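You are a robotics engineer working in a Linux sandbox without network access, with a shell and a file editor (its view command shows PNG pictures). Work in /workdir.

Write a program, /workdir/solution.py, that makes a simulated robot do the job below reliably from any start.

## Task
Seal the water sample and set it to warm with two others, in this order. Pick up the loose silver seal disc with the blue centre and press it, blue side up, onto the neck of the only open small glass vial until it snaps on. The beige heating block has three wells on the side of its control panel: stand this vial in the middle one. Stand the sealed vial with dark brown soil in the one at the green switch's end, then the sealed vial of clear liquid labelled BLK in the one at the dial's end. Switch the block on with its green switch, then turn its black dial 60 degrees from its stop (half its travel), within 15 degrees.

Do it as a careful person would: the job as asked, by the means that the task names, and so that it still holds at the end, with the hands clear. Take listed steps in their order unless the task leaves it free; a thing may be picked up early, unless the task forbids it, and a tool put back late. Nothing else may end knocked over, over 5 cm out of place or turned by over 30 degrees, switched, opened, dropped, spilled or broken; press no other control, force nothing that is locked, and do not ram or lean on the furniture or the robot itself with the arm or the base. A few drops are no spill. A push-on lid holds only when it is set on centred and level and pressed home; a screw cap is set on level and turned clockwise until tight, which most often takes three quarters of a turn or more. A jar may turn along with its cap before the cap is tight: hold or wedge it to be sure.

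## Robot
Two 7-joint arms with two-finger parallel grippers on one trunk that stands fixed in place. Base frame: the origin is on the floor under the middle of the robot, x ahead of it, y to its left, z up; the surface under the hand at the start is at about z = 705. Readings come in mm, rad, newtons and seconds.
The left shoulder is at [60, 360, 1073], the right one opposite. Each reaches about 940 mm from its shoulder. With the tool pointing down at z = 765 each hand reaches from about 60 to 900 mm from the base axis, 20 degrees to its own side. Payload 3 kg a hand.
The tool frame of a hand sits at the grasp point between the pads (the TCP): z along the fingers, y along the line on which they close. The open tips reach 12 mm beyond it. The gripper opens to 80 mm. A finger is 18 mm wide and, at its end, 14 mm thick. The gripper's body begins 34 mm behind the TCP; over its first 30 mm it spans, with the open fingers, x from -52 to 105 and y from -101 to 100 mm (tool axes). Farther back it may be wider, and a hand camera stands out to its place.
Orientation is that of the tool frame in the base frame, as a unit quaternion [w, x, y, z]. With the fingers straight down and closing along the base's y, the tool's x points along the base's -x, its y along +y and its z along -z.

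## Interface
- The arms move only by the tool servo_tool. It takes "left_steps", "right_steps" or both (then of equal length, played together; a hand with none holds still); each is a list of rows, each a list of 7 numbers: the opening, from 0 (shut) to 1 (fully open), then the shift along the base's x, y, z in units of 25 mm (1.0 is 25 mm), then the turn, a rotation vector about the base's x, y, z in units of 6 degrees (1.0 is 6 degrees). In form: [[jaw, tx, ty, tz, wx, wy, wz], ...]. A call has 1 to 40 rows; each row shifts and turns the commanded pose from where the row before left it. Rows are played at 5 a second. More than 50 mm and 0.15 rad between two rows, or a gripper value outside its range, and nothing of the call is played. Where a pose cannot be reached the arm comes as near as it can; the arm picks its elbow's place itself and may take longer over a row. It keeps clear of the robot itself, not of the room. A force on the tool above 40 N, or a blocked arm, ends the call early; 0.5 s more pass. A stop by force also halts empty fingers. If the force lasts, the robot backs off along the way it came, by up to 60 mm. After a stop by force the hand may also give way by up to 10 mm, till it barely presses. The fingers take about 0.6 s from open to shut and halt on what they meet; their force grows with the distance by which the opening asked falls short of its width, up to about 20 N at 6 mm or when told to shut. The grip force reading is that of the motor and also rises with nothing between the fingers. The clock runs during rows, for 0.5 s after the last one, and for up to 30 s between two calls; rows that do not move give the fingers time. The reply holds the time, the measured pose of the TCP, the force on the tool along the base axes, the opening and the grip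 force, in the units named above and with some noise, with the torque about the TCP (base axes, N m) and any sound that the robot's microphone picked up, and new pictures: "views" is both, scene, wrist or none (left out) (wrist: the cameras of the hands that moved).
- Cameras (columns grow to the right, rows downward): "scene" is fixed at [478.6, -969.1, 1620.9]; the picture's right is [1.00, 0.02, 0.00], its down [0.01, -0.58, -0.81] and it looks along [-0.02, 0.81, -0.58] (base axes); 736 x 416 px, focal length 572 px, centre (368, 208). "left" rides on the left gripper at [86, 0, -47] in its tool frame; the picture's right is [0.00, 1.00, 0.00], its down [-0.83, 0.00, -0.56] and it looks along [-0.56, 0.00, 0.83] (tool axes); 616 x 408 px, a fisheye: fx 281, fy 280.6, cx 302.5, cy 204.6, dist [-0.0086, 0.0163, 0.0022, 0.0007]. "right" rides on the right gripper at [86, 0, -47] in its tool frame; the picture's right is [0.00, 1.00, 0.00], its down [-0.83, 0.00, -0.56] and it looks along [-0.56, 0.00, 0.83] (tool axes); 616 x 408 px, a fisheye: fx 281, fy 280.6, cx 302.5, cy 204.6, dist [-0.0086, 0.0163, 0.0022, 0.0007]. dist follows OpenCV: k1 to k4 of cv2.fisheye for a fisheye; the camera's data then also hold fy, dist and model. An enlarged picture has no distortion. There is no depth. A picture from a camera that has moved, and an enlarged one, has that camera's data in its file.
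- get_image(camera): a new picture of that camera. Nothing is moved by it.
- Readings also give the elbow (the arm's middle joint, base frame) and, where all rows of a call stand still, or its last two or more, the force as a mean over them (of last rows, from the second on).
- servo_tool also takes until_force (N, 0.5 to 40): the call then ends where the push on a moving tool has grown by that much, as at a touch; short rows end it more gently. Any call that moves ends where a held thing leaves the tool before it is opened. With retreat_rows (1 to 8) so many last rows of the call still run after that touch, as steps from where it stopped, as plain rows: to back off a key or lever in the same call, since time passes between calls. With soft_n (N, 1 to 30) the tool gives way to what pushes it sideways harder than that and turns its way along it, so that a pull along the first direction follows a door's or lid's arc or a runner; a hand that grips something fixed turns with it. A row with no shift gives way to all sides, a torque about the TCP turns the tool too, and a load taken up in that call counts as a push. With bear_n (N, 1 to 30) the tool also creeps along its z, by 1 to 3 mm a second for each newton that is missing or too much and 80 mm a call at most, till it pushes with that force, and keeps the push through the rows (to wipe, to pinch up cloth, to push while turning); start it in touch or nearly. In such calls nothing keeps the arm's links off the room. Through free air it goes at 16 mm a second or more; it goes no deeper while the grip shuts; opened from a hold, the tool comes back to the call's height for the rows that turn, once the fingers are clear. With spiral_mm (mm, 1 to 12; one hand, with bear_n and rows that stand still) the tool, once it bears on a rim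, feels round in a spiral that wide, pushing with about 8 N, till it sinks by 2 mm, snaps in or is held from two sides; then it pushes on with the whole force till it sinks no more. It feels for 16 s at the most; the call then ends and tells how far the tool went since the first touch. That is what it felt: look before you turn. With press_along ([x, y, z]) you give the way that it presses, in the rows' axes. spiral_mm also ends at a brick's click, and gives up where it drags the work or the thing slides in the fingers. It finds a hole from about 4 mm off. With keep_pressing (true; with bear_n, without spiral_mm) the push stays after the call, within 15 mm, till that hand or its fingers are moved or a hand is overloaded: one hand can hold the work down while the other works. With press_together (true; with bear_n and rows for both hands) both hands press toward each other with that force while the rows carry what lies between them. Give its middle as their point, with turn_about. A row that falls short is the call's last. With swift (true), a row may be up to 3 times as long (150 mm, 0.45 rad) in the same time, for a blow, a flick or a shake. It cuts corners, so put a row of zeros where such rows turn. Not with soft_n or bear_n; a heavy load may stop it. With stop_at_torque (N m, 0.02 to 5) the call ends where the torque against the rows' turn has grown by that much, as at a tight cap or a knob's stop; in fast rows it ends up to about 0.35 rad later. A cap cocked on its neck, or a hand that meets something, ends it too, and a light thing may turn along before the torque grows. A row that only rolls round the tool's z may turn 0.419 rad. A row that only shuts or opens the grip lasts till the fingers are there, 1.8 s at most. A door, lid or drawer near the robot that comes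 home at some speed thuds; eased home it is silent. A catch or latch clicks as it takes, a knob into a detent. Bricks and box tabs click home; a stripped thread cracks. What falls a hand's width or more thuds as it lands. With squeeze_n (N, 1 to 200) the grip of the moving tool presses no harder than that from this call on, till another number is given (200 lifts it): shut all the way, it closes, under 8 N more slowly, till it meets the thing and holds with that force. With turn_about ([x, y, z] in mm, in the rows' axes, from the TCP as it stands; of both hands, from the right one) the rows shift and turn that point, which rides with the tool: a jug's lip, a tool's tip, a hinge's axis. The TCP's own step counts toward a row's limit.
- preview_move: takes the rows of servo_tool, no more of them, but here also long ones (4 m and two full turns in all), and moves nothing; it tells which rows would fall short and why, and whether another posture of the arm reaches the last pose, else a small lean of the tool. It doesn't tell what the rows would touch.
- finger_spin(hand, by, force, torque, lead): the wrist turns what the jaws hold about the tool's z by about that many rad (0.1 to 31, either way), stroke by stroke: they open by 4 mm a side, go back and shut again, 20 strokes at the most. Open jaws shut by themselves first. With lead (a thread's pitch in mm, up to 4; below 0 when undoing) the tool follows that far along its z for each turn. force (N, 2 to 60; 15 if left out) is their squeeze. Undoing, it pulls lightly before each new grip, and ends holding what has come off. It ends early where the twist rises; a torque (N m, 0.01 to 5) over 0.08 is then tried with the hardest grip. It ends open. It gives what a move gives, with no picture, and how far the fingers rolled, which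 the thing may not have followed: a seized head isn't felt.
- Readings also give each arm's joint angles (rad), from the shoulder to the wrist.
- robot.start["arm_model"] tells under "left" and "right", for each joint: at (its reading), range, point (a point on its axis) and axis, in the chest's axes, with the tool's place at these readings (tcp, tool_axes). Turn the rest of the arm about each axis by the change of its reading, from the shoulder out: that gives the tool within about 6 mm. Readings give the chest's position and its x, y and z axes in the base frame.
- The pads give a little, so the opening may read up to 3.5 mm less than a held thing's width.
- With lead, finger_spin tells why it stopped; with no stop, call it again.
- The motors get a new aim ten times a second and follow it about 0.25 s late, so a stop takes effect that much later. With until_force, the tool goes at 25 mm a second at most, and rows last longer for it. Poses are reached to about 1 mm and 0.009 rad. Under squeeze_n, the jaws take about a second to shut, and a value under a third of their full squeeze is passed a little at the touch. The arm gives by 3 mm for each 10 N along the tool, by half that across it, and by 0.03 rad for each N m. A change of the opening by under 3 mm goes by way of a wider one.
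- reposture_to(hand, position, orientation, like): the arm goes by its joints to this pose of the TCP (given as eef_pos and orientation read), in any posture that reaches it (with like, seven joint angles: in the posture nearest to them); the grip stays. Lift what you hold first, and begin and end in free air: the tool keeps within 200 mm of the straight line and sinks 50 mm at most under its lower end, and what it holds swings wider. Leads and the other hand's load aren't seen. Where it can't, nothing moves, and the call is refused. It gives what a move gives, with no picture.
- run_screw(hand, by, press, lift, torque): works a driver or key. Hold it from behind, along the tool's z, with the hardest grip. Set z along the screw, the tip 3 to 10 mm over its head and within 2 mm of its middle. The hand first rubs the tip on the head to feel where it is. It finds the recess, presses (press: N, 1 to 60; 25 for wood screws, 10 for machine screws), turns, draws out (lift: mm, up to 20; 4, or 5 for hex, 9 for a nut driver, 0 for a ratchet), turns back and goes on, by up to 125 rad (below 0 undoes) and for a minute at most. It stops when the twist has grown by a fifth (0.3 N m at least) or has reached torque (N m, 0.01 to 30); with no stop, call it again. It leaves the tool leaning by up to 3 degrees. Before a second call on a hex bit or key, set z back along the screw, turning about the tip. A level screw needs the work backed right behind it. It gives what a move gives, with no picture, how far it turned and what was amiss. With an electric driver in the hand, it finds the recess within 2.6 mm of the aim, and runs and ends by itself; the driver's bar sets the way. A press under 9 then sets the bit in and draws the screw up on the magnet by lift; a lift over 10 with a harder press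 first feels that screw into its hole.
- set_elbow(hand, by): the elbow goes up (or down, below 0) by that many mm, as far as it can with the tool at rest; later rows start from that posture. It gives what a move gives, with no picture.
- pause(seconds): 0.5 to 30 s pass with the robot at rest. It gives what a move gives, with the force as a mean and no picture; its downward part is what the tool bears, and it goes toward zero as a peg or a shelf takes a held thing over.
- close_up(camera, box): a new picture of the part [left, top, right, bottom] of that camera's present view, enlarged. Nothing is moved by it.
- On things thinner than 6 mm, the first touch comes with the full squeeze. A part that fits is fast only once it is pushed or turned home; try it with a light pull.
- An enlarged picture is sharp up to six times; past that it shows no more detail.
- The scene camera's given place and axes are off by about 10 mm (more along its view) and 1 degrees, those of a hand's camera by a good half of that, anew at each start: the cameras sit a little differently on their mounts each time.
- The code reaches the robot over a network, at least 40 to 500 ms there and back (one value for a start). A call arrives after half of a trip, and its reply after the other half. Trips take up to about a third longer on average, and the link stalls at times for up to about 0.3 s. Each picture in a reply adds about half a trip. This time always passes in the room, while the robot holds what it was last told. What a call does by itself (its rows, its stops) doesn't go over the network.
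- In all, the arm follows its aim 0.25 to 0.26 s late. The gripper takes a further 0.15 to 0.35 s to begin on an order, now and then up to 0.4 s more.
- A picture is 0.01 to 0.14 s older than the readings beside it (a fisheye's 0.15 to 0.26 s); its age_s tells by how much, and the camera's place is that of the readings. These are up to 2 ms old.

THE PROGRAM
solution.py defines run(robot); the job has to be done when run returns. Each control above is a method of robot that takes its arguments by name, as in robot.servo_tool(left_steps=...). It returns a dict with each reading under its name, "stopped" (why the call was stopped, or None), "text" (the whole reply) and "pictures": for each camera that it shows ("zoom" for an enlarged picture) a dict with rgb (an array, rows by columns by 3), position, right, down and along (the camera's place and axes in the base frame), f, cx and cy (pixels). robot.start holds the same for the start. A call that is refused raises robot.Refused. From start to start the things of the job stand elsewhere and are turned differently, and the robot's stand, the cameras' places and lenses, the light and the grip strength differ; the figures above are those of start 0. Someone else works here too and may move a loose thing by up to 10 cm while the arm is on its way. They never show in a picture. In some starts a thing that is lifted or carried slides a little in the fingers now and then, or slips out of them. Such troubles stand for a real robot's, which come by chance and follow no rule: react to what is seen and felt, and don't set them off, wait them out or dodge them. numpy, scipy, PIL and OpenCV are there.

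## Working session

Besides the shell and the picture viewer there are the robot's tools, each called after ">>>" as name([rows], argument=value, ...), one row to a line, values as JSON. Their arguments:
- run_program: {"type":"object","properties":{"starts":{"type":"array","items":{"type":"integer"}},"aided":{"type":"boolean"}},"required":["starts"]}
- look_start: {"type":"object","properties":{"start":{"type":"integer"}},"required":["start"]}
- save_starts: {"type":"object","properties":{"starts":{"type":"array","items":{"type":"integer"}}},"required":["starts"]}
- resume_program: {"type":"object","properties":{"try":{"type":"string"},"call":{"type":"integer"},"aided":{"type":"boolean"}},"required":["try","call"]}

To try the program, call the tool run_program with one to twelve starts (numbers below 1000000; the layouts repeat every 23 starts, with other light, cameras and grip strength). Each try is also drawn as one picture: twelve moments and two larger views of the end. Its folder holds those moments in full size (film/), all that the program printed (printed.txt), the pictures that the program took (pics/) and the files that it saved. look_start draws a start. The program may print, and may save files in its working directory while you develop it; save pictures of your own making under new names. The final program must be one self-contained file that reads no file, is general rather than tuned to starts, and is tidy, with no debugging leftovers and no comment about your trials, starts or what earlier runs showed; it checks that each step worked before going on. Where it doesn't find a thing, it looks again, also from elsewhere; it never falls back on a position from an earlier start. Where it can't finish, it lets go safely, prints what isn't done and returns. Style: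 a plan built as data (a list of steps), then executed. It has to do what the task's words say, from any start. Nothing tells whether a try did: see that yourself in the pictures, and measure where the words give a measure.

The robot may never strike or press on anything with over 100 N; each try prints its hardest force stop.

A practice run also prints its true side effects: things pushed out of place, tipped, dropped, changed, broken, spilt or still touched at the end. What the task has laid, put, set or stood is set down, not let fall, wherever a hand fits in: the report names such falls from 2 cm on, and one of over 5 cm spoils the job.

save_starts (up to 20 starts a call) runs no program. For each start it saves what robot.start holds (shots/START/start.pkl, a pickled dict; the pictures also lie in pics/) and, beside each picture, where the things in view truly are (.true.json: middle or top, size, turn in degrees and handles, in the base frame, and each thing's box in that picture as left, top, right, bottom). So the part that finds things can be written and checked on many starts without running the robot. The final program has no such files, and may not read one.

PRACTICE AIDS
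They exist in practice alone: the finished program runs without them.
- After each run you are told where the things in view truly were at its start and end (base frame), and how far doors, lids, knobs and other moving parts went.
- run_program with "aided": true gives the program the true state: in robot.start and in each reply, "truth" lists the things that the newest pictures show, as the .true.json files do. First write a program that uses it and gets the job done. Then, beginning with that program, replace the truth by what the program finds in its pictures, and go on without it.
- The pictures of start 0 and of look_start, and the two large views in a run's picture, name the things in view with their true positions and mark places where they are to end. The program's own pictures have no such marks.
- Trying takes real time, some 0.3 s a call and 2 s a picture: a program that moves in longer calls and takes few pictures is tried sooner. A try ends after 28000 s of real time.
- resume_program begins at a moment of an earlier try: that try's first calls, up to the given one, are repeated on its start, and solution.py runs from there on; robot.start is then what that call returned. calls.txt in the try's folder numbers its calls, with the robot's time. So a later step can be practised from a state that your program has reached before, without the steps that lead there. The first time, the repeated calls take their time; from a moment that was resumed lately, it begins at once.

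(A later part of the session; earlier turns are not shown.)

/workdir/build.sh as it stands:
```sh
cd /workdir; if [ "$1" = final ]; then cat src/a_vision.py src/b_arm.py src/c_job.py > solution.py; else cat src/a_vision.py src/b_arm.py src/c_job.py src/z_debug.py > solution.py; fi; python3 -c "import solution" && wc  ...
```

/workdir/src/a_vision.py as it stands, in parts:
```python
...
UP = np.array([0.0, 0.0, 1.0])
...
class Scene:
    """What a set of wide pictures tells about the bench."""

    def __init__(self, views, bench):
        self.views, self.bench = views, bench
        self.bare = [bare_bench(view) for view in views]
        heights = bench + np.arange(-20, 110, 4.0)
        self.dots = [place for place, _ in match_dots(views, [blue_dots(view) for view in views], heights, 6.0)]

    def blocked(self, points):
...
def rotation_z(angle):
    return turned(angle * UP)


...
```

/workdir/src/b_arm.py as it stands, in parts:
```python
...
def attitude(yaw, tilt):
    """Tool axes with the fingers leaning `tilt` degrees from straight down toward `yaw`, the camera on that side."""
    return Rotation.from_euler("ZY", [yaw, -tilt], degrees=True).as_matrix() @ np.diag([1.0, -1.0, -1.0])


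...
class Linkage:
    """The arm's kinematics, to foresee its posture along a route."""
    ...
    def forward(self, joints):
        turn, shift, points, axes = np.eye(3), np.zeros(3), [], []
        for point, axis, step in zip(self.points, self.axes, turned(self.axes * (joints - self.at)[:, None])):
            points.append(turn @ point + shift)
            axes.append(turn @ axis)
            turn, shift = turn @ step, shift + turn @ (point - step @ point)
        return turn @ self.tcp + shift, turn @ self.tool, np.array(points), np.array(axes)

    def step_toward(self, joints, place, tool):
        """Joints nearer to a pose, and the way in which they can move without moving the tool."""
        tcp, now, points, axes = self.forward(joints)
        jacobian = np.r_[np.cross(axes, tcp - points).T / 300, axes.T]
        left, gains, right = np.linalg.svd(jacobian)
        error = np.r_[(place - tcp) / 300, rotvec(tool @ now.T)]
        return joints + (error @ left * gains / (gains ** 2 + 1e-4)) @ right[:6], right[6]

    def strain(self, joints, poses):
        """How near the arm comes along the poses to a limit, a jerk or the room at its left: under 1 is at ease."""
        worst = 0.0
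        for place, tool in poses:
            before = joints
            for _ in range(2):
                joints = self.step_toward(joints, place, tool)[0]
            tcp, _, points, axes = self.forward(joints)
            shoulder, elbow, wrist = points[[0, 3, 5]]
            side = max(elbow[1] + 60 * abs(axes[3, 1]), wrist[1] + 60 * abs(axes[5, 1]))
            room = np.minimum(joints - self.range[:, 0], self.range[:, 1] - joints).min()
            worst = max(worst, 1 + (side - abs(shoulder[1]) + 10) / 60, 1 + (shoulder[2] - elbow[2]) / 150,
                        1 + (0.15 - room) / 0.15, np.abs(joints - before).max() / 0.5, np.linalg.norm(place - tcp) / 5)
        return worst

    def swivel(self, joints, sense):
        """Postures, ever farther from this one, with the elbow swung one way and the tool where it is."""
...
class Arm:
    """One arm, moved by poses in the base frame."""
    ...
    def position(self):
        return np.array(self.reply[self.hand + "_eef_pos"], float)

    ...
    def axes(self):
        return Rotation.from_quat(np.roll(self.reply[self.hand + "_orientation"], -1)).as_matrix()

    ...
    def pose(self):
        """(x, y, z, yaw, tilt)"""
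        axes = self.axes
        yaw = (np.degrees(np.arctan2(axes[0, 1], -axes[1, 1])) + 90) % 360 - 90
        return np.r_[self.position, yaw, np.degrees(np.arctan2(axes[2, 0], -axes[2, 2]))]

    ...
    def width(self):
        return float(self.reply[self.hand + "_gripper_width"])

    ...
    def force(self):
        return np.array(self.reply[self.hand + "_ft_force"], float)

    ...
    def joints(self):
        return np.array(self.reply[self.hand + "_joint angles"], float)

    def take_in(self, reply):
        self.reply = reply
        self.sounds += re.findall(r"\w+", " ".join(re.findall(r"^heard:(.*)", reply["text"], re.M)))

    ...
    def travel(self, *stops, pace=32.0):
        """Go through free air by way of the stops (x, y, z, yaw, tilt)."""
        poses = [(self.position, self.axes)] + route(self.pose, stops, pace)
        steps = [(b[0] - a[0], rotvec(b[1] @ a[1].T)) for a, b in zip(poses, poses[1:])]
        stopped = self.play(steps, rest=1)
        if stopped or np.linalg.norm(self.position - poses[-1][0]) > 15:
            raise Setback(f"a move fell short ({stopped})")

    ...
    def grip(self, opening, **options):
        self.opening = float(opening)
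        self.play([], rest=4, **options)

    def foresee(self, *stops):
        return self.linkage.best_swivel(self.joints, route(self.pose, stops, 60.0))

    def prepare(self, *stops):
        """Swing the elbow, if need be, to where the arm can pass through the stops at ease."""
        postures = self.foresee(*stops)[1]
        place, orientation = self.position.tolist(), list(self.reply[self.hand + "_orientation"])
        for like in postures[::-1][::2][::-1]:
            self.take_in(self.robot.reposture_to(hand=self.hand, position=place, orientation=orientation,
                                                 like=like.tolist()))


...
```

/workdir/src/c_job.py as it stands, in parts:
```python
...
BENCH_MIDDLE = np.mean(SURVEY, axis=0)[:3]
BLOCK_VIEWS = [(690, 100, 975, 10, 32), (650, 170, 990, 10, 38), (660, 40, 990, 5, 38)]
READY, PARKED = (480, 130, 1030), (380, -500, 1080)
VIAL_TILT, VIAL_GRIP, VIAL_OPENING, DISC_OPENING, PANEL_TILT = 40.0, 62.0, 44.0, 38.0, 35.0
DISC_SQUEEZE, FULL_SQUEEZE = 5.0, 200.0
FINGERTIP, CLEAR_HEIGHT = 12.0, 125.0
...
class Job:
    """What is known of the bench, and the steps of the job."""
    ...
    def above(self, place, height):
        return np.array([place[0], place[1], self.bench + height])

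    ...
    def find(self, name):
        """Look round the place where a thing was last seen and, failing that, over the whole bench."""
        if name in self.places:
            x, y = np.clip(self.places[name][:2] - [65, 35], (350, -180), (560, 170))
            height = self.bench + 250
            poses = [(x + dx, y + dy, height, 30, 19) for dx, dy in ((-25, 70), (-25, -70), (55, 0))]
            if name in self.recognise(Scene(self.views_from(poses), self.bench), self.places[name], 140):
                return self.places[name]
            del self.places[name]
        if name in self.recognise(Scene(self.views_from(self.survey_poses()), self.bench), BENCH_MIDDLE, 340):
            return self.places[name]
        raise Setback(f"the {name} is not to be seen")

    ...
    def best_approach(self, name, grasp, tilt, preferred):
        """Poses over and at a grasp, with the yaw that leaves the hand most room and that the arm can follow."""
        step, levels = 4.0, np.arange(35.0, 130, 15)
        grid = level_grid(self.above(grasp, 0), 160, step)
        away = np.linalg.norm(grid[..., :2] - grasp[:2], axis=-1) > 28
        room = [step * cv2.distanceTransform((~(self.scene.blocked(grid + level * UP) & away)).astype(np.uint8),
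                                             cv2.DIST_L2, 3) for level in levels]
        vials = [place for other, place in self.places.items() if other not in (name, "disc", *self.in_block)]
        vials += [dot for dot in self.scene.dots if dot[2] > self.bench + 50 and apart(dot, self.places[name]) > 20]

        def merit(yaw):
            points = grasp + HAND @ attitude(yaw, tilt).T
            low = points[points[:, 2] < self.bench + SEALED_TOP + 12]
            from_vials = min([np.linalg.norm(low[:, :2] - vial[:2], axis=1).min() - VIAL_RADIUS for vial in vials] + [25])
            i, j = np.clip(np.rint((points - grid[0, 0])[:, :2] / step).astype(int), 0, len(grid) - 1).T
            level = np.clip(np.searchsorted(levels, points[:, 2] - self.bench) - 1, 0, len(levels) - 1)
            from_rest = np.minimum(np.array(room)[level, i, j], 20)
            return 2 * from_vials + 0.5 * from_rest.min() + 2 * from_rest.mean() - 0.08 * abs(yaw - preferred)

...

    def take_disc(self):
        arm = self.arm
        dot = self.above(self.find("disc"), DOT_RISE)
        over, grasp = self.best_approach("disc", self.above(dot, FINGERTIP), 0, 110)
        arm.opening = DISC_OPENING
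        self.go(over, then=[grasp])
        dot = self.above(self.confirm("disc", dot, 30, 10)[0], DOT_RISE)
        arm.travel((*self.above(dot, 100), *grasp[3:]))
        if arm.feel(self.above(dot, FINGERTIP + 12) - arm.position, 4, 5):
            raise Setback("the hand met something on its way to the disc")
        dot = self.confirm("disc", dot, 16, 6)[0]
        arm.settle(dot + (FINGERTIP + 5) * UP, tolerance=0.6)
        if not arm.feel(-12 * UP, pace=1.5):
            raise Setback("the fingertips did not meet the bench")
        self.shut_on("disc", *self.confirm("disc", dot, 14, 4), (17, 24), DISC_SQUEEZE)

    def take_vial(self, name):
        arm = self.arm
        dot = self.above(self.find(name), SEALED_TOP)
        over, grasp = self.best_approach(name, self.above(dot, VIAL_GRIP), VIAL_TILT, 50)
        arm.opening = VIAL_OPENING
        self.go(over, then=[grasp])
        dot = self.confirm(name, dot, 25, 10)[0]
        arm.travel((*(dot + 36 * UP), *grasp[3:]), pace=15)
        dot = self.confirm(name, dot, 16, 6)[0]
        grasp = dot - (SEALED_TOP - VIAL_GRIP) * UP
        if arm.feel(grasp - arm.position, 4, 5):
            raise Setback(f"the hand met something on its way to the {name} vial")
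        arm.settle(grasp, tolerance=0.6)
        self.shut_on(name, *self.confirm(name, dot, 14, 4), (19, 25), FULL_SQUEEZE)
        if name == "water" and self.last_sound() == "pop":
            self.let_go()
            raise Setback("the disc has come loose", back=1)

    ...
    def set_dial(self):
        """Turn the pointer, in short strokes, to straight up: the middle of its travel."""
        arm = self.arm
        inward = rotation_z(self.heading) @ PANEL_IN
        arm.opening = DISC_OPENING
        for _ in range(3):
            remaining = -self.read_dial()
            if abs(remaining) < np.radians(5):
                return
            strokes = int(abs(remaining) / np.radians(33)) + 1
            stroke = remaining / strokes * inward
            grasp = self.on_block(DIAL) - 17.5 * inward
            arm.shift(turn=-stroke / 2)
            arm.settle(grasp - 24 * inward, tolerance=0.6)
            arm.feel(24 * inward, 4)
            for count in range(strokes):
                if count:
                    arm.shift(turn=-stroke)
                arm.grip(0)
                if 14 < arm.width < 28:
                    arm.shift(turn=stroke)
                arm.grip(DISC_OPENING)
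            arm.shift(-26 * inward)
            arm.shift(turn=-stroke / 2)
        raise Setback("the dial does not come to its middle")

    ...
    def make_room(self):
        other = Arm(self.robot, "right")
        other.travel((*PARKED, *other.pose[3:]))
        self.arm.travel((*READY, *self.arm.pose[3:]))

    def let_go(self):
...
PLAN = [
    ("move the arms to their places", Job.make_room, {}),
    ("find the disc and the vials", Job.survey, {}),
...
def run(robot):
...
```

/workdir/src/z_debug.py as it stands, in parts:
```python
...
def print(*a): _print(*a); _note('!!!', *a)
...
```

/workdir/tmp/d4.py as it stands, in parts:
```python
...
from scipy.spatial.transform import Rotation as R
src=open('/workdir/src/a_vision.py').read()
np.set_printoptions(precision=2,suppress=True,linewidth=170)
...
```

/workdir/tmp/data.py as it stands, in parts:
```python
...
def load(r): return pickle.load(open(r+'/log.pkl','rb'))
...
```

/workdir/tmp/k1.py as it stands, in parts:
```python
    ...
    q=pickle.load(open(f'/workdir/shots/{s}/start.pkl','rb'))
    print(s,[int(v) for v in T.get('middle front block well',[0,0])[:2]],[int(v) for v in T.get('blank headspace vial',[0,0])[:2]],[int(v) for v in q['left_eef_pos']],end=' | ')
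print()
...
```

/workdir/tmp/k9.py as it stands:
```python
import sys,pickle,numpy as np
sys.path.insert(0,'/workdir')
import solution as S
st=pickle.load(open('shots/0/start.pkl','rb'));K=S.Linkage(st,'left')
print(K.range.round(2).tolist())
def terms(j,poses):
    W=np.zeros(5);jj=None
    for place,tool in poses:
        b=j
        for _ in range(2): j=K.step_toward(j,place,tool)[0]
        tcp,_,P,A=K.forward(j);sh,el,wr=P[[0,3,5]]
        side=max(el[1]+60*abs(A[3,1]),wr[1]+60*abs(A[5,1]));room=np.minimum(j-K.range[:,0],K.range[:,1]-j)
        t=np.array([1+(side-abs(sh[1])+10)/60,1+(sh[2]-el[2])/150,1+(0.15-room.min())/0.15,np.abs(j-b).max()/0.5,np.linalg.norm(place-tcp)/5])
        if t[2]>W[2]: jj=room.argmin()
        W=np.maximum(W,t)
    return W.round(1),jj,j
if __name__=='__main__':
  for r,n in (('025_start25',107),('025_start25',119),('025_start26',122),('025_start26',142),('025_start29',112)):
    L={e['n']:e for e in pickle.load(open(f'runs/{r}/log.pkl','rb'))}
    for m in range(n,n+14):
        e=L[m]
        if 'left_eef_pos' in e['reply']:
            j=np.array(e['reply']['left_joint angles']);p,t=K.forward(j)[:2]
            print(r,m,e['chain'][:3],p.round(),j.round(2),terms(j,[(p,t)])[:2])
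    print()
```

View /workdir/tmp/a.png

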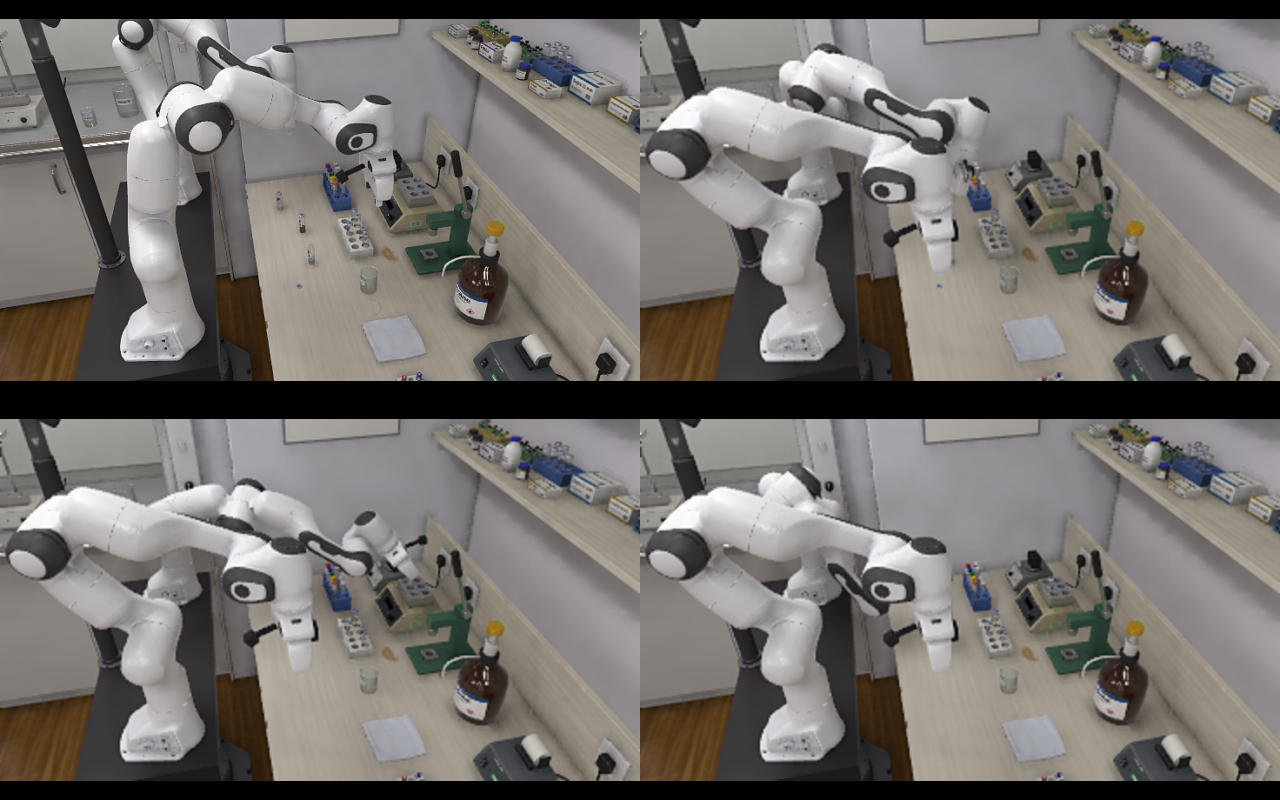

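```bash
cd /workdir; cat tmp/data.py | head -30; cat > tmp/fake.py <<'E'
"""kinematics-only stand-in"""
import sys,pickle,numpy as np,json,glob
sys.path.insert(0,'/workdir')
from scipy.spatial.transform import Rotation as R
import importlib.util
src=''.join(open('/workdir/src/'+f).read() for f in ('a_vision.py','b_arm.py','c_job.py'))
import types
S=types.ModuleType('S');exec(compile(src,'S','exec'),S.__dict__)
class Refused(Exception):pass
class Fake:
    Refused=Refused
    def __init__(s,start):
        s.start=start;s.K={h:S.Linkage(start,h) for h in('left','right')};s.j={h:np.array(start[h+'_joint angles']) for h in s.K}
        s.cmd={h:list(s.K[h].forward(s.j[h])[:2]) for h in s.K};s.w=80;s.rep=0;s.log=[];s.label='';s.rows=0
        s.start=dict(start,**s.read())
    def read(s):
        d={'stopped':None,'text':'','pictures':s.start['pictures']}
        for h in s.K:
            p,t=s.K[h].forward(s.j[h])[:2];d[h+'_eef_pos']=p;d[h+'_orientation']=np.roll(R.from_matrix(t).as_quat(),1);d[h+'_joint angles']=s.j[h];d[h+'_gripper_width']=s.w;d[h+'_ft_force']=[0,0,0]
        return d
    def note(s,j,b,err):
        K=s.K['left'];tcp,_,P,A=K.forward(j);sh,el,wr=P[[0,3,5]]
        side=max(el[1]+60*abs(A[3,1]),wr[1]+60*abs(A[5,1]));room=np.minimum(j-K.range[:,0],K.range[:,1]-j)
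        s.log.append((s.label,side,el[2],room.min(),room.argmin(),np.abs(j-b).max(),err,j.copy(),tcp,el,wr))
    def servo_tool(s,left_steps=None,right_steps=None,until_force=None,**k):
        h='left' if left_steps else 'right';K=s.K[h];s.cmd[h]=list(K.forward(s.j[h])[:2])
        for r in left_steps or right_steps:
            s.rows+=1
            s.w=max(r[0]*80,21);s.cmd[h][0]=s.cmd[h][0]+25*np.array(r[1:4]);s.cmd[h][1]=R.from_rotvec(np.radians(6*np.array(r[4:]))).as_matrix()@s.cmd[h][1]
            b=s.j[h]
            for _ in range(3): s.j[h]=np.clip(K.step_toward(s.j[h],*s.cmd[h])[0],*K.range.T)
            if h=='left': s.note(s.j[h],b,np.linalg.norm(K.forward(s.j[h])[0]-s.cmd[h][0]))
        return s.read()
    def reposture_to(s,hand,position,orientation,like):
        K=s.K[hand];j=np.array(like);t=R.from_quat(np.roll(orientation,-1)).as_matrix();s.rep+=1
        for _ in range(30): j=np.clip(K.step_toward(j,np.array(position),t)[0],*K.range.T)
        a=s.j[hand]
        for u in np.linspace(0,1,8): x=a+(j-a)*u;s.note(x,x,0)
        s.j[hand]=j;return s.read()
class Eye:
    def __init__(s,arm): s.mount=np.zeros(6)
    def look(s): return types.SimpleNamespace(white=np.ones(3))
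    def zoom(s,*a): return None
    def dot(s,e,r=16,normal=S.UP): return np.array(e,float),np.array(normal,float)
class Scene:
    dots=[]
    def __init__(s,*a): pass
    def blocked(s,p): return np.zeros(p.shape[:-1],bool)
    def hemmed_in(s,d): return 0
W={}
def recognise(s,scene,*a):
    s.scene=scene
    for k in('disc','water','soil','blank'):
        if k not in s.in_block and not(k=='disc' and s.capped) and not (s.held and s.held['name']==k): s.places[k]=np.array([*W[k],706 if k=='disc' else 781.])
    return set(s.places)
S.Eye=Eye;S.Scene=Scene;Scene.dots=[np.array([0,0,781.1])];S.Job.recognise=recognise;S.calibrate=lambda *a:0
S.find_wells=S.refine_wells=lambda *a,**k:(np.array([*W['well'],827.]),0.0);S.green_spot=lambda *a:1
S.find_rim=lambda v,g,r:g;S.refine_rim=lambda v,r,*a:r
def lit(*a): W['lit']=W.get('lit',0)+1;return W['lit']>1
def ptr(*a): W['p']=W.get('p',0)+1;return -1.05 if W['p']==1 else 0
S.display_lit=lit;S.pointer_angle=ptr
def snd(s): W['s']=W.get('s',0)+1;return 'snap' if W['s']>1 else None
S.Job.last_sound=snd
def feel(s,shift,*a,**k):
    shift=np.array(shift,float);touch=sys._getframe(1).f_code.co_name not in('take_vial',) and not(sys._getframe(1).f_code.co_name=='take_disc' and shift[2]<-20)
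    if touch: shift=shift*(1-5.5/np.linalg.norm(shift))
    s.shift(shift);return touch
S.Arm.feel=feel
ST={}
def layout(n):
    T={}
    for f in glob.glob(f'/workdir/shots/{n}/pics/*.true.json'):
        d=json.load(open(f))
        for t in (d if isinstance(d,list) else d.get('things',d)): T[t['name']]=t
    return T
def go(start,places):
    W.clear();W.update(places);f=Fake(start);msgs=[]
    S.print=lambda *a:msgs.append(a[0])
    plan=S.PLAN
    def lab(w,a):
        def g(job,**k): f.label=w;return a(job,**k)
        return g
    S.PLAN=[(w,lab(w,a),d) for w,a,d in plan]
    try:S.run(f)
    finally:S.PLAN=plan
    return f,msgs
def report(f):
    L=[l for l in f.log if not l[0].startswith('move the')];o=[]
    for i,sg,nm in((1,1,'side'),(2,-1,'elz'),(3,-1,'room'),(5,1,'jerk'),(6,1,'err')):
        l=max(L,key=lambda l:sg*l[i]);o.append(f"{nm} {l[i]:.2f}{'(J%d)'%(l[4]+1) if i==3 else ''} @{l[0][:16]}")
    return f'rep {f.rep} rows {f.rows} '+'; '.join(o)
E
python3 - <<'E'
import json,glob
f=sorted(glob.glob('/workdir/shots/3/pics/*.true.json'));print(f);print(open(f[-1]).read()[:500])
E
```

```text
import pickle,glob,sys,numpy as np,cv2
sys.path.insert(0,'/workdir/tmp')
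from mont import mont
RUNS=sorted(glob.glob('/workdir/runs/01[12]_start*'),key=lambda s:int(s.split('start')[1]))
def load(r): return pickle.load(open(r+'/log.pkl','rb'))
def pics(r,tag): return [e for e in load(r) if e['tag']==tag]
def bgr(e): return np.ascontiguousarray(np.asarray(e['pic']['rgb'])[...,::-1])
def tr(r):
    s=int(r.split('start')[1]);T={}
    for t in pickle.load(open(r+'/truth0.pkl','rb')): T.setdefault(t['name'],np.array(t.get('centre',t.get('top')),float))
    return T
['/workdir/shots/3/pics/000_left.true.json', '/workdir/shots/3/pics/000_right.true.json', '/workdir/shots/3/pics/000_scene.true.json']
{"time_s": 0.0, "things": [{"name": "uncrimped water vial", "centre": [380.0, -20.0, 742.0], "size": [23.0, 23.0, 75.0], "yaw": -90.0, "tilt": 0, "foot_top_z": [705.0, 780.0], "box": [341, 246, 349, 269]}, {"name": "middle front block well", "top": [781.0, 160.0, 791.0], "size": [26.0, 26.0], "yaw": -90.0}, {"name": "uncrimped soil vial", "centre": [380.0, 150.0, 742.0], "size": [23.0, 23.0, 75.0], "yaw": -90.0, "tilt": 0, "foot_top_z": [705.0, 780.0], "box": [357, 214, 364, 229]}, {"name": "lef
```

```bash
cd /workdir; cat > tmp/k10.py <<'E'
import sys;sys.path.insert(0,'/workdir/tmp')
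from fake import *
from multiprocessing import Pool
def case(a):
    n,mv=a
    st=pickle.load(open(f'/workdir/shots/{n%23}/start.pkl','rb'));T=layout(n%23);rng=np.random.default_rng(n)
    w=np.array(T['uncrimped water vial']['centre'][:2])
    P=dict(water=w,disc=w+(-60,-100),soil=w+(0,170),well=w+(401,180),blank=np.array(T.get('blank headspace vial',{'centre':[*(w+(0,290)),0]})['centre'][:2]))
    if mv:
        for k in('water','disc','soil','blank'):
            for _ in range(99):
                a=rng.uniform(0,6.3);p=P[k]+rng.uniform(40,100)*np.array([np.cos(a),np.sin(a)])
                if -150<p[0]-w[0]<110 and p[1]-w[1]<400 and all(np.linalg.norm(p-P[o])>60 for o in P if o!=k): P[k]=p;break
    f,m=go(st,P)
    return f"{n} w{P['water'].round()} b{P['blank'].round()} "+report(f)+(' !! '+str(m[:2]) if m else '')
if __name__=='__main__':
    a,b,mv=map(int,sys.argv[1:4])
    with Pool() as p:
        for r in p.imap(case,[(n,mv) for n in range(a,b)]): print(r)
E
nproc; time OMP_NUM_THREADS=1 python3 tmp/k10.py 0 8 0
```

```text
2
0 w[430. -70.] b[463. 262.] rep 22 rows 699 side 382.87 @find the disc an; elz 1085.30 @pick up the BLK ; room 0.00(J3) @stand the soil v; jerk 0.20 @check the well a; err 59.74 @stand the soil v
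1 w[430. -70.] b[530. 158.] rep 16 rows 688 side 383.48 @find the disc an; elz 1125.52 @stand the BLK vi; room 0.00(J3) @stand the soil v; jerk 0.20 @check the well a; err 58.06 @stand the soil v
2 w[430. -70.] b[419. 254.] rep 24 rows 700 side 386.20 @find the disc an; elz 1070.79 @pick up the BLK ; room 0.00(J3) @stand the soil v; jerk 0.24 @find the heating; err 62.95 @stand the soil v
3 w[380. -20.] b[425. 277.] rep 21 rows 585 side 383.59 @find the disc an; elz 1050.69 @pick up the soil; room 0.00(J6) @stand the soil v; jerk 0.27 @stand the soil v; err 86.07 @pick up the BLK  !! ['pick up the BLK vial: a move fell short (None)', 'pick up the BLK vial: a move fell short (None)']
4 w[ 480. -120.] b[430. 168.] rep 22 rows 702 side 384.54 @find the disc an; elz 1065.91 @stand the BLK vi; room 0.12(J4) @pick up the BLK ; jerk 0.20 @find the heating; err 0.00 @stand the BLK vi
5 w[ 480. -120.] b[496. 277.] rep 21 rows 704 side 385.07 @find the disc an; elz 1069.16 @stand the BLK vi; room 0.12(J3) @stand the soil v; jerk 0.20 @find the heating; err 0.00 @stand the BLK vi
6 w[ 480. -120.] b[420. 209.] rep 22 rows 701 side 385.90 @find the disc an; elz 1057.91 @pick up the BLK ; room 0.03(J4) @pick up the BLK ; jerk 0.24 @find the heating; err 0.00 @stand the BLK vi
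7 w[430. -70.] b[321. 149.] rep 29 rows 707 side 387.46 @find the disc an; elz 1066.63 @pick up the BLK ; room 0.00(J3) @stand the soil v; jerk 0.18 @stand the soil v; err 66.35 @stand the soil vS:849: RuntimeWarning: overflow encountered in multiply
S:849: RuntimeWarning: overflow encountered in multiply

real	0m14.498s
user	0m26.671s
sys	0m0.146s
```

```bash
cd /workdir; cat > tmp/k11.py <<'E'
import sys;sys.path.insert(0,'/workdir/tmp')
from fake import *
from k9 import terms
np.set_printoptions(precision=2,suppress=True,linewidth=150)
st=pickle.load(open('/workdir/shots/0/start.pkl','rb'));K=S.Linkage(st,'left')
j=np.array([1.6,0.6,-1.2,2.3,0.3,1.0,0.3])
p,t=np.array(S.READY,float),S.attitude(180,0)
for _ in range(30): j=K.step_toward(j,p,t)[0]
for q in K.swivel(j,1)[::-1][-4:]+[j]+K.swivel(j,-1)[:4]: print(q,K.forward(q)[2][3],terms(q,[(p,t)])[0])
for n in range(0,23,2):
    s=pickle.load(open(f'/workdir/shots/{n}/start.pkl','rb'));print(np.array(s['left_joint angles']),s['left_eef_pos'],s['left_elbow'])
E
python3 tmp/k11.py | tail -21
```

```text
[ 2.78  0.23 -2.31  2.36  0.21  0.95  0.34] [  63.61  295.98 1393.34] [1.  0.  1.5 0.  0. ]
[ 2.63  0.28 -2.16  2.35  0.29  0.97  0.28] [  55.31  278.5  1389.33] [0.7 0.  0.4 0.  0. ]
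[ 2.49  0.36 -2.03  2.35  0.38  0.99  0.21] [  44.86  255.15 1382.03] [0.3 0.  0.  0.  0. ]
[ 2.37  0.46 -1.94  2.34  0.5   1.04  0.12] [  32.82  225.8  1369.59] [0. 0. 0. 0. 0.]
[ 2.28  0.58 -1.87  2.32  0.63  1.1   0.03] [  20.89  192.58 1350.76] [0. 0. 0. 0. 0.]
[ 2.2   0.72 -1.84  2.31  0.75  1.19 -0.06] [  10.91  158.44 1325.32] [0. 0. 0. 0. 0.]
[ 2.14  0.87 -1.83  2.29  0.87  1.29 -0.14] [   4.31  125.75 1293.73] [0. 0. 0. 0. 0.]
[ 2.09  1.02 -1.84  2.28  0.99  1.4  -0.21] [   2.01   96.37 1256.91] [0. 0. 0. 0. 0.]
[ 2.03  1.18 -1.86  2.26  1.09  1.53 -0.28] [   4.59   71.67 1216.11] [0. 0. 0. 0. 0.]
[ 0.09 -0.56  0.09  2.57  0.05  1.14  0.14] [426.4, 290.3, 1091.0] [-36.5, 360.6, 1385.4]
[ 0.13 -0.15  0.09  2.4   0.02  0.89  0.2 ] [522.5, 258.3, 1012.9] [95.9, 345.9, 1396.1]
[ 0.13 -0.33  0.12  2.3   0.04  1.17  0.22] [494.7, 244.8, 1116.7] [34.2, 354.1, 1399.2]
[ 0.13 -0.2   0.11  2.33  0.02  1.01  0.23] [522.6, 243.9, 1057.5] [75.8, 347.6, 1399.9]
[ 0.1  -0.48  0.13  2.55  0.07  1.08  0.18] [440.6, 265.7, 1074.0] [-17.0, 355.9, 1390.3]
[ 0.12 -0.26  0.14  2.31  0.04  1.09  0.24] [508.7, 236.8, 1089.8] [57.7, 351.6, 1401.1]
[ 0.09 -0.03  0.04  2.11  0.    1.06  0.13] [592.2, 288.3, 1068.7] [134.7, 349.7, 1391.2]
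[ 0.1  -0.36  0.14  2.52  0.06  0.98  0.2 ] [466.9, 257.4, 1044.8] [24.4, 353.9, 1398.5]
[ 0.05 -0.36  0.07  2.34  0.03  1.16  0.1 ] [495.3, 303.3, 1114.9] [27.3, 357.7, 1396.1]
[ 0.09 -0.49  0.11  2.48  0.06  1.14  0.16] [449.1, 277.9, 1098.6] [-15.2, 358.3, 1385.7]
[ 0.07 -0.4   0.07  2.56  0.04  0.98  0.12] [463.1, 301.3, 1043.5] [13.5, 356.3, 1396.4]
[ 0.02 -0.31  0.01  2.39  0.    1.06  0.02] [506.1, 348.5, 1076.1] [45.2, 359.0, 1398.1]
```

```bash
cd /workdir; python3 - <<'E'
import re
p='src/b_arm.py';s=open(p).read()
s=s.replace('''            worst = max(worst, 1 + (side - abs(shoulder[1]) + 10) / 60, 1 + (shoulder[2] - elbow[2]) / 150,
                        1 + (0.15 - room) / 0.15, np.abs(joints - before).max() / 0.5, np.linalg.norm(place - tcp) / 5)''','''            worst = max(worst, 1 + (side - abs(shoulder[1]) + 10) / 60, 1 + (shoulder[2] - elbow[2]) / 150,
                        1 + (0.15 - room) / 0.15, 1 + (abs(joints[4]) - 1.8) / 0.4,
                        np.abs(joints - before).max() / 0.5, np.linalg.norm(place - tcp) / 5)''')
s=s.replace('''    def prepare(self, *stops):
        """Swing the elbow, if need be, to where the arm can pass through the stops at ease."""
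        postures = self.foresee(*stops)[1]
        place, orientation = self.position.tolist(), list(self.reply[self.hand + "_orientation"])
        for like in postures[::-1][::2][::-1]:
            self.take_in(self.robot.reposture_to(hand=self.hand, position=place, orientation=orientation,
                                                 like=like.tolist()))
''','''    def reposture(self, place, axes, joints):
        orientation = np.roll(Rotation.from_matrix(axes).as_quat(), 1)
        self.take_in(self.robot.reposture_to(hand=self.hand, position=[float(v) for v in place],
                                             orientation=orientation.tolist(), like=[float(v) for v in joints]))

    def prepare(self, *stops):
        """Swing the elbow, if need be, to where the arm can pass through the stops at ease."""
        place, axes = self.position, self.axes
        for joints in self.foresee(*stops)[1][::-2][::-1]:
            self.reposture(place, axes, joints)
''')
open(p,'w').write(s)
p='src/c_job.py';s=open(p).read()
s=s.replace('''READY, PARKED = (480, 130, 1030), (380, -500, 1080)
''','''READY, PARKED = (480, 130, 1030), (380, -500, 1080)
ELBOW_INWARD = (2.2, 0.7, -1.85, 2.3, 0.75, 1.2, -0.05)
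''')
s=s.replace('''        self.arm.travel((*READY, *self.arm.pose[3:]))
''','''        self.arm.reposture(READY, attitude(180, 0), ELBOW_INWARD)
''')
s=s.replace('''            x, y = np.clip(self.places[name][:2] - [65, 35], (350, -180), (560, 170))
            height = self.bench + 250
            poses = [(x + dx, y + dy, height, 30, 19) for dx, dy in ((-25, 70), (-25, -70), (55, 0))]
''','''            centre = self.above(np.clip(self.places[name][:2], (360, -190), (600, 220)), 250)
            for yaw in (30, 60, 90, 120):
                poses = [(*(centre + rotation_z(np.radians(yaw)) @ offset), yaw, 19) for offset in LOOKING_ROUND]
                if self.arm.foresee(*poses)[0] < 1:
                    break
''')
s=s.replace('''BLOCK_VIEWS =''','''LOOKING_ROUND = [(-85, 70, 0), (-95, -65, 0), (-20, -10, 0)]
BLOCK_VIEWS =''')
open(p,'w').write(s)
E
time OMP_NUM_THREADS=1 python3 tmp/k10.py 0 23 0 2>&1 | cut -c1-250
```

```text
S:857: RuntimeWarning: overflow encountered in multiply
S:857: RuntimeWarning: overflow encountered in multiply
0 w[430. -70.] b[463. 262.] rep 5 rows 684 side 303.04 @stand the soil v; elz 1080.54 @pick up the wate; room 0.16(J1) @pick up the BLK ; jerk 0.18 @take the hand cl; err 0.00 @take the hand cl
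1 w[430. -70.] b[530. 158.] rep 5 rows 678 side 302.97 @stand the soil v; elz 1080.43 @pick up the wate; room 0.18(J1) @pick up the soil; jerk 0.17 @take the hand cl; err 0.00 @take the hand cl
2 w[430. -70.] b[419. 254.] rep 5 rows 695 side 303.06 @stand the soil v; elz 1080.58 @pick up the wate; room 0.18(J4) @stand the BLK vi; jerk 0.18 @take the hand cl; err 0.00 @take the hand cl
3 w[380. -20.] b[425. 277.] rep 23 rows 694 side 348.70 @stand the soil v; elz 1146.80 @find the disc an; room 0.17(J4) @stand the BLK vi; jerk 0.21 @check the well a; err 0.00 @stand the water 
4 w[ 480. -120.] b[430. 168.] rep 22 rows 691 side 283.42 @switch the block; elz 1068.20 @stand the BLK vi; room 0.18(J1) @pick up the BLK ; jerk 0.18 @check the well a; err 0.00 @stand the BLK vi
5 w[ 480. -120.] b[496. 277.] rep 24 rows 692 side 282.16 @switch the block; elz 1068.99 @stand the BLK vi; room 0.17(J4) @pick up the BLK ; jerk 0.18 @check the well a; err 0.00 @stand the BLK vi
6 w[ 480. -120.] b[420. 209.] rep 16 rows 694 side 274.27 @stand the soil v; elz 1066.67 @stand the BLK vi; room 0.21(J1) @find the disc an; jerk 0.18 @check the well a; err 0.00 @stand the BLK vi
7 w[430. -70.] b[321. 149.] rep 10 rows 697 side 304.26 @stand the soil v; elz 1080.45 @pick up the wate; room 0.05(J1) @stand the BLK vi; jerk 0.17 @check the well a; err 0.00 @stand the soil v
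8 w[430. -70.] b[336. 184.] rep 10 rows 693 side 303.00 @stand the soil v; elz 1080.33 @pick up the wate; room 0.10(J1) @stand the BLK vi; jerk 0.17 @check the well a; err 0.00 @stand the soil v
9 w[ 430. -120.] b[394.  85.] rep 9 rows 714 side 257.01 @stand the soil v; elz 1076.91 @pick up the disc; room 0.20(J1) @find the disc an; jerk 0.15 @check the well a; err 0.00 @take the hand cl
10 w[ 430. -120.] b[328. 158.] rep 12 rows 696 side 255.00 @switch the block; elz 1076.88 @pick up the disc; room 0.09(J1) @stand the BLK vi; jerk 0.14 @check the well a; err 0.00 @stand the soil v
11 w[430. -70.] b[498. 173.] rep 10 rows 684 side 303.01 @stand the soil v; elz 1080.48 @pick up the wate; room 0.18(J1) @pick up the soil; jerk 0.20 @take the hand cl; err 0.00 @take the hand cl
12 w[ 480. -120.] b[444. 264.] rep 22 rows 691 side 278.17 @switch the block; elz 1067.69 @stand the BLK vi; room 0.21(J1) @find the disc an; jerk 0.18 @check the well a; err 0.00 @stand the BLK vi
13 w[480. -70.] b[463. 274.] rep 21 rows 688 side 319.27 @stand the soil v; elz 1084.43 @pick up the disc; room 0.21(J1) @find the disc an; jerk 0.16 @check the well a; err 0.00 @check the well a
14 w[430. -70.] b[310. 242.] rep 10 rows 691 side 303.00 @stand the soil v; elz 1080.51 @pick up the wate; room 0.18(J1) @pick up the soil; jerk 0.17 @check the well a; err 0.00 @stand the soil v
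15 w[ 480. -120.] b[478. 265.] rep 16 rows 689 side 274.25 @stand the soil v; elz 1066.20 @stand the BLK vi; room 0.19(J1) @pick up the BLK ; jerk 0.18 @check the well a; err 0.00 @stand the BLK vi
16 w[430. -70.] b[427. 156.] rep 11 rows 687 side 304.35 @stand the soil v; elz 1080.48 @pick up the wate; room 0.18(J1) @pick up the soil; jerk 0.20 @take the hand cl; err 0.00 @take the hand cl
17 w[ 480. -120.] b[450. 224.] rep 22 rows 689 side 275.32 @switch the block; elz 1067.51 @stand the BLK vi; room 0.20(J1) @find the disc an; jerk 0.18 @check the well a; err 0.00 @stand the BLK vi
18 w[480. -70.] b[553. 189.] rep 15 rows 684 side 319.33 @stand the soil v; elz 1084.49 @pick up the disc; room 0.20(J1) @find the disc an; jerk 0.20 @pick up the BLK ; err 0.00 @pick up the BLK 
19 w[430. -70.] b[366. 242.] rep 12 rows 695 side 303.08 @stand the soil v; elz 1080.48 @pick up the wate; room 0.18(J1) @pick up the soil; jerk 0.17 @check the well a; err 0.00 @stand the soil v
20 w[380. -20.] b[430. 212.] rep 23 rows 696 side 348.78 @stand the soil v; elz 1146.81 @find the disc an; room 0.19(J6) @switch the block; jerk 0.21 @check the well a; err 0.00 @stand the water 
21 w[430. -70.] b[334. 159.] rep 10 rows 693 side 303.39 @stand the soil v; elz 1080.58 @pick up the wate; room 0.12(J1) @stand the BLK vi; jerk 0.28 @take the hand cl; err 0.00 @take the hand cl
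22 w[380. -20.] b[474. 245.] rep 23 rows 683 side 348.71 @stand the soil v; elz 1146.84 @find the disc an; room 0.19(J6) @switch the block; jerk 0.21 @check the well a; err 0.00 @stand the water 
real	0m54.892s
user	1m38.908s
sys	0m0.232s
```

```bash
cd /workdir; python3 - <<'E'
p='src/c_job.py';s=open(p).read()
s=s.replace('''        room = [step * cv2.distanceTransform((~(self.scene.blocked(grid + level * UP) & away)).astype(np.uint8),
                                             cv2.DIST_L2, 3) for level in levels]
''','''        free = [~(self.scene.blocked(grid + level * UP) & away) for level in levels]
        room = step * np.minimum([cv2.distanceTransform(mask.astype(np.uint8), cv2.DIST_L2, 3) for mask in free], 5)
''').replace("from_rest = np.minimum(np.array(room)[level, i, j], 20)","from_rest = room[level, i, j]")
s=s.replace('''                arm.grip(0)
                if 14 < arm.width < 28:''','''                arm.grip(0, squeeze_n=DIAL_SQUEEZE)
                if 14 < arm.width < 28:''').replace("DISC_SQUEEZE, FULL_SQUEEZE = 5.0, 200.0","DISC_SQUEEZE, DIAL_SQUEEZE, FULL_SQUEEZE = 5.0, 7.5, 200.0")
open(p,'w').write(s)
E
sh build.sh; time OMP_NUM_THREADS=1 python3 tmp/k10.py 0 46 1 2>&1 | cut -c1-290 | sed 's/rows [0-9]* //; s/jerk [^;]*;//' | awk '{print}' | grep -v "err 0.00" ; echo done
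```

```text
1284 solution.py
done
real	1m36.833s
user	3m9.232s
sys	0m0.176s
```

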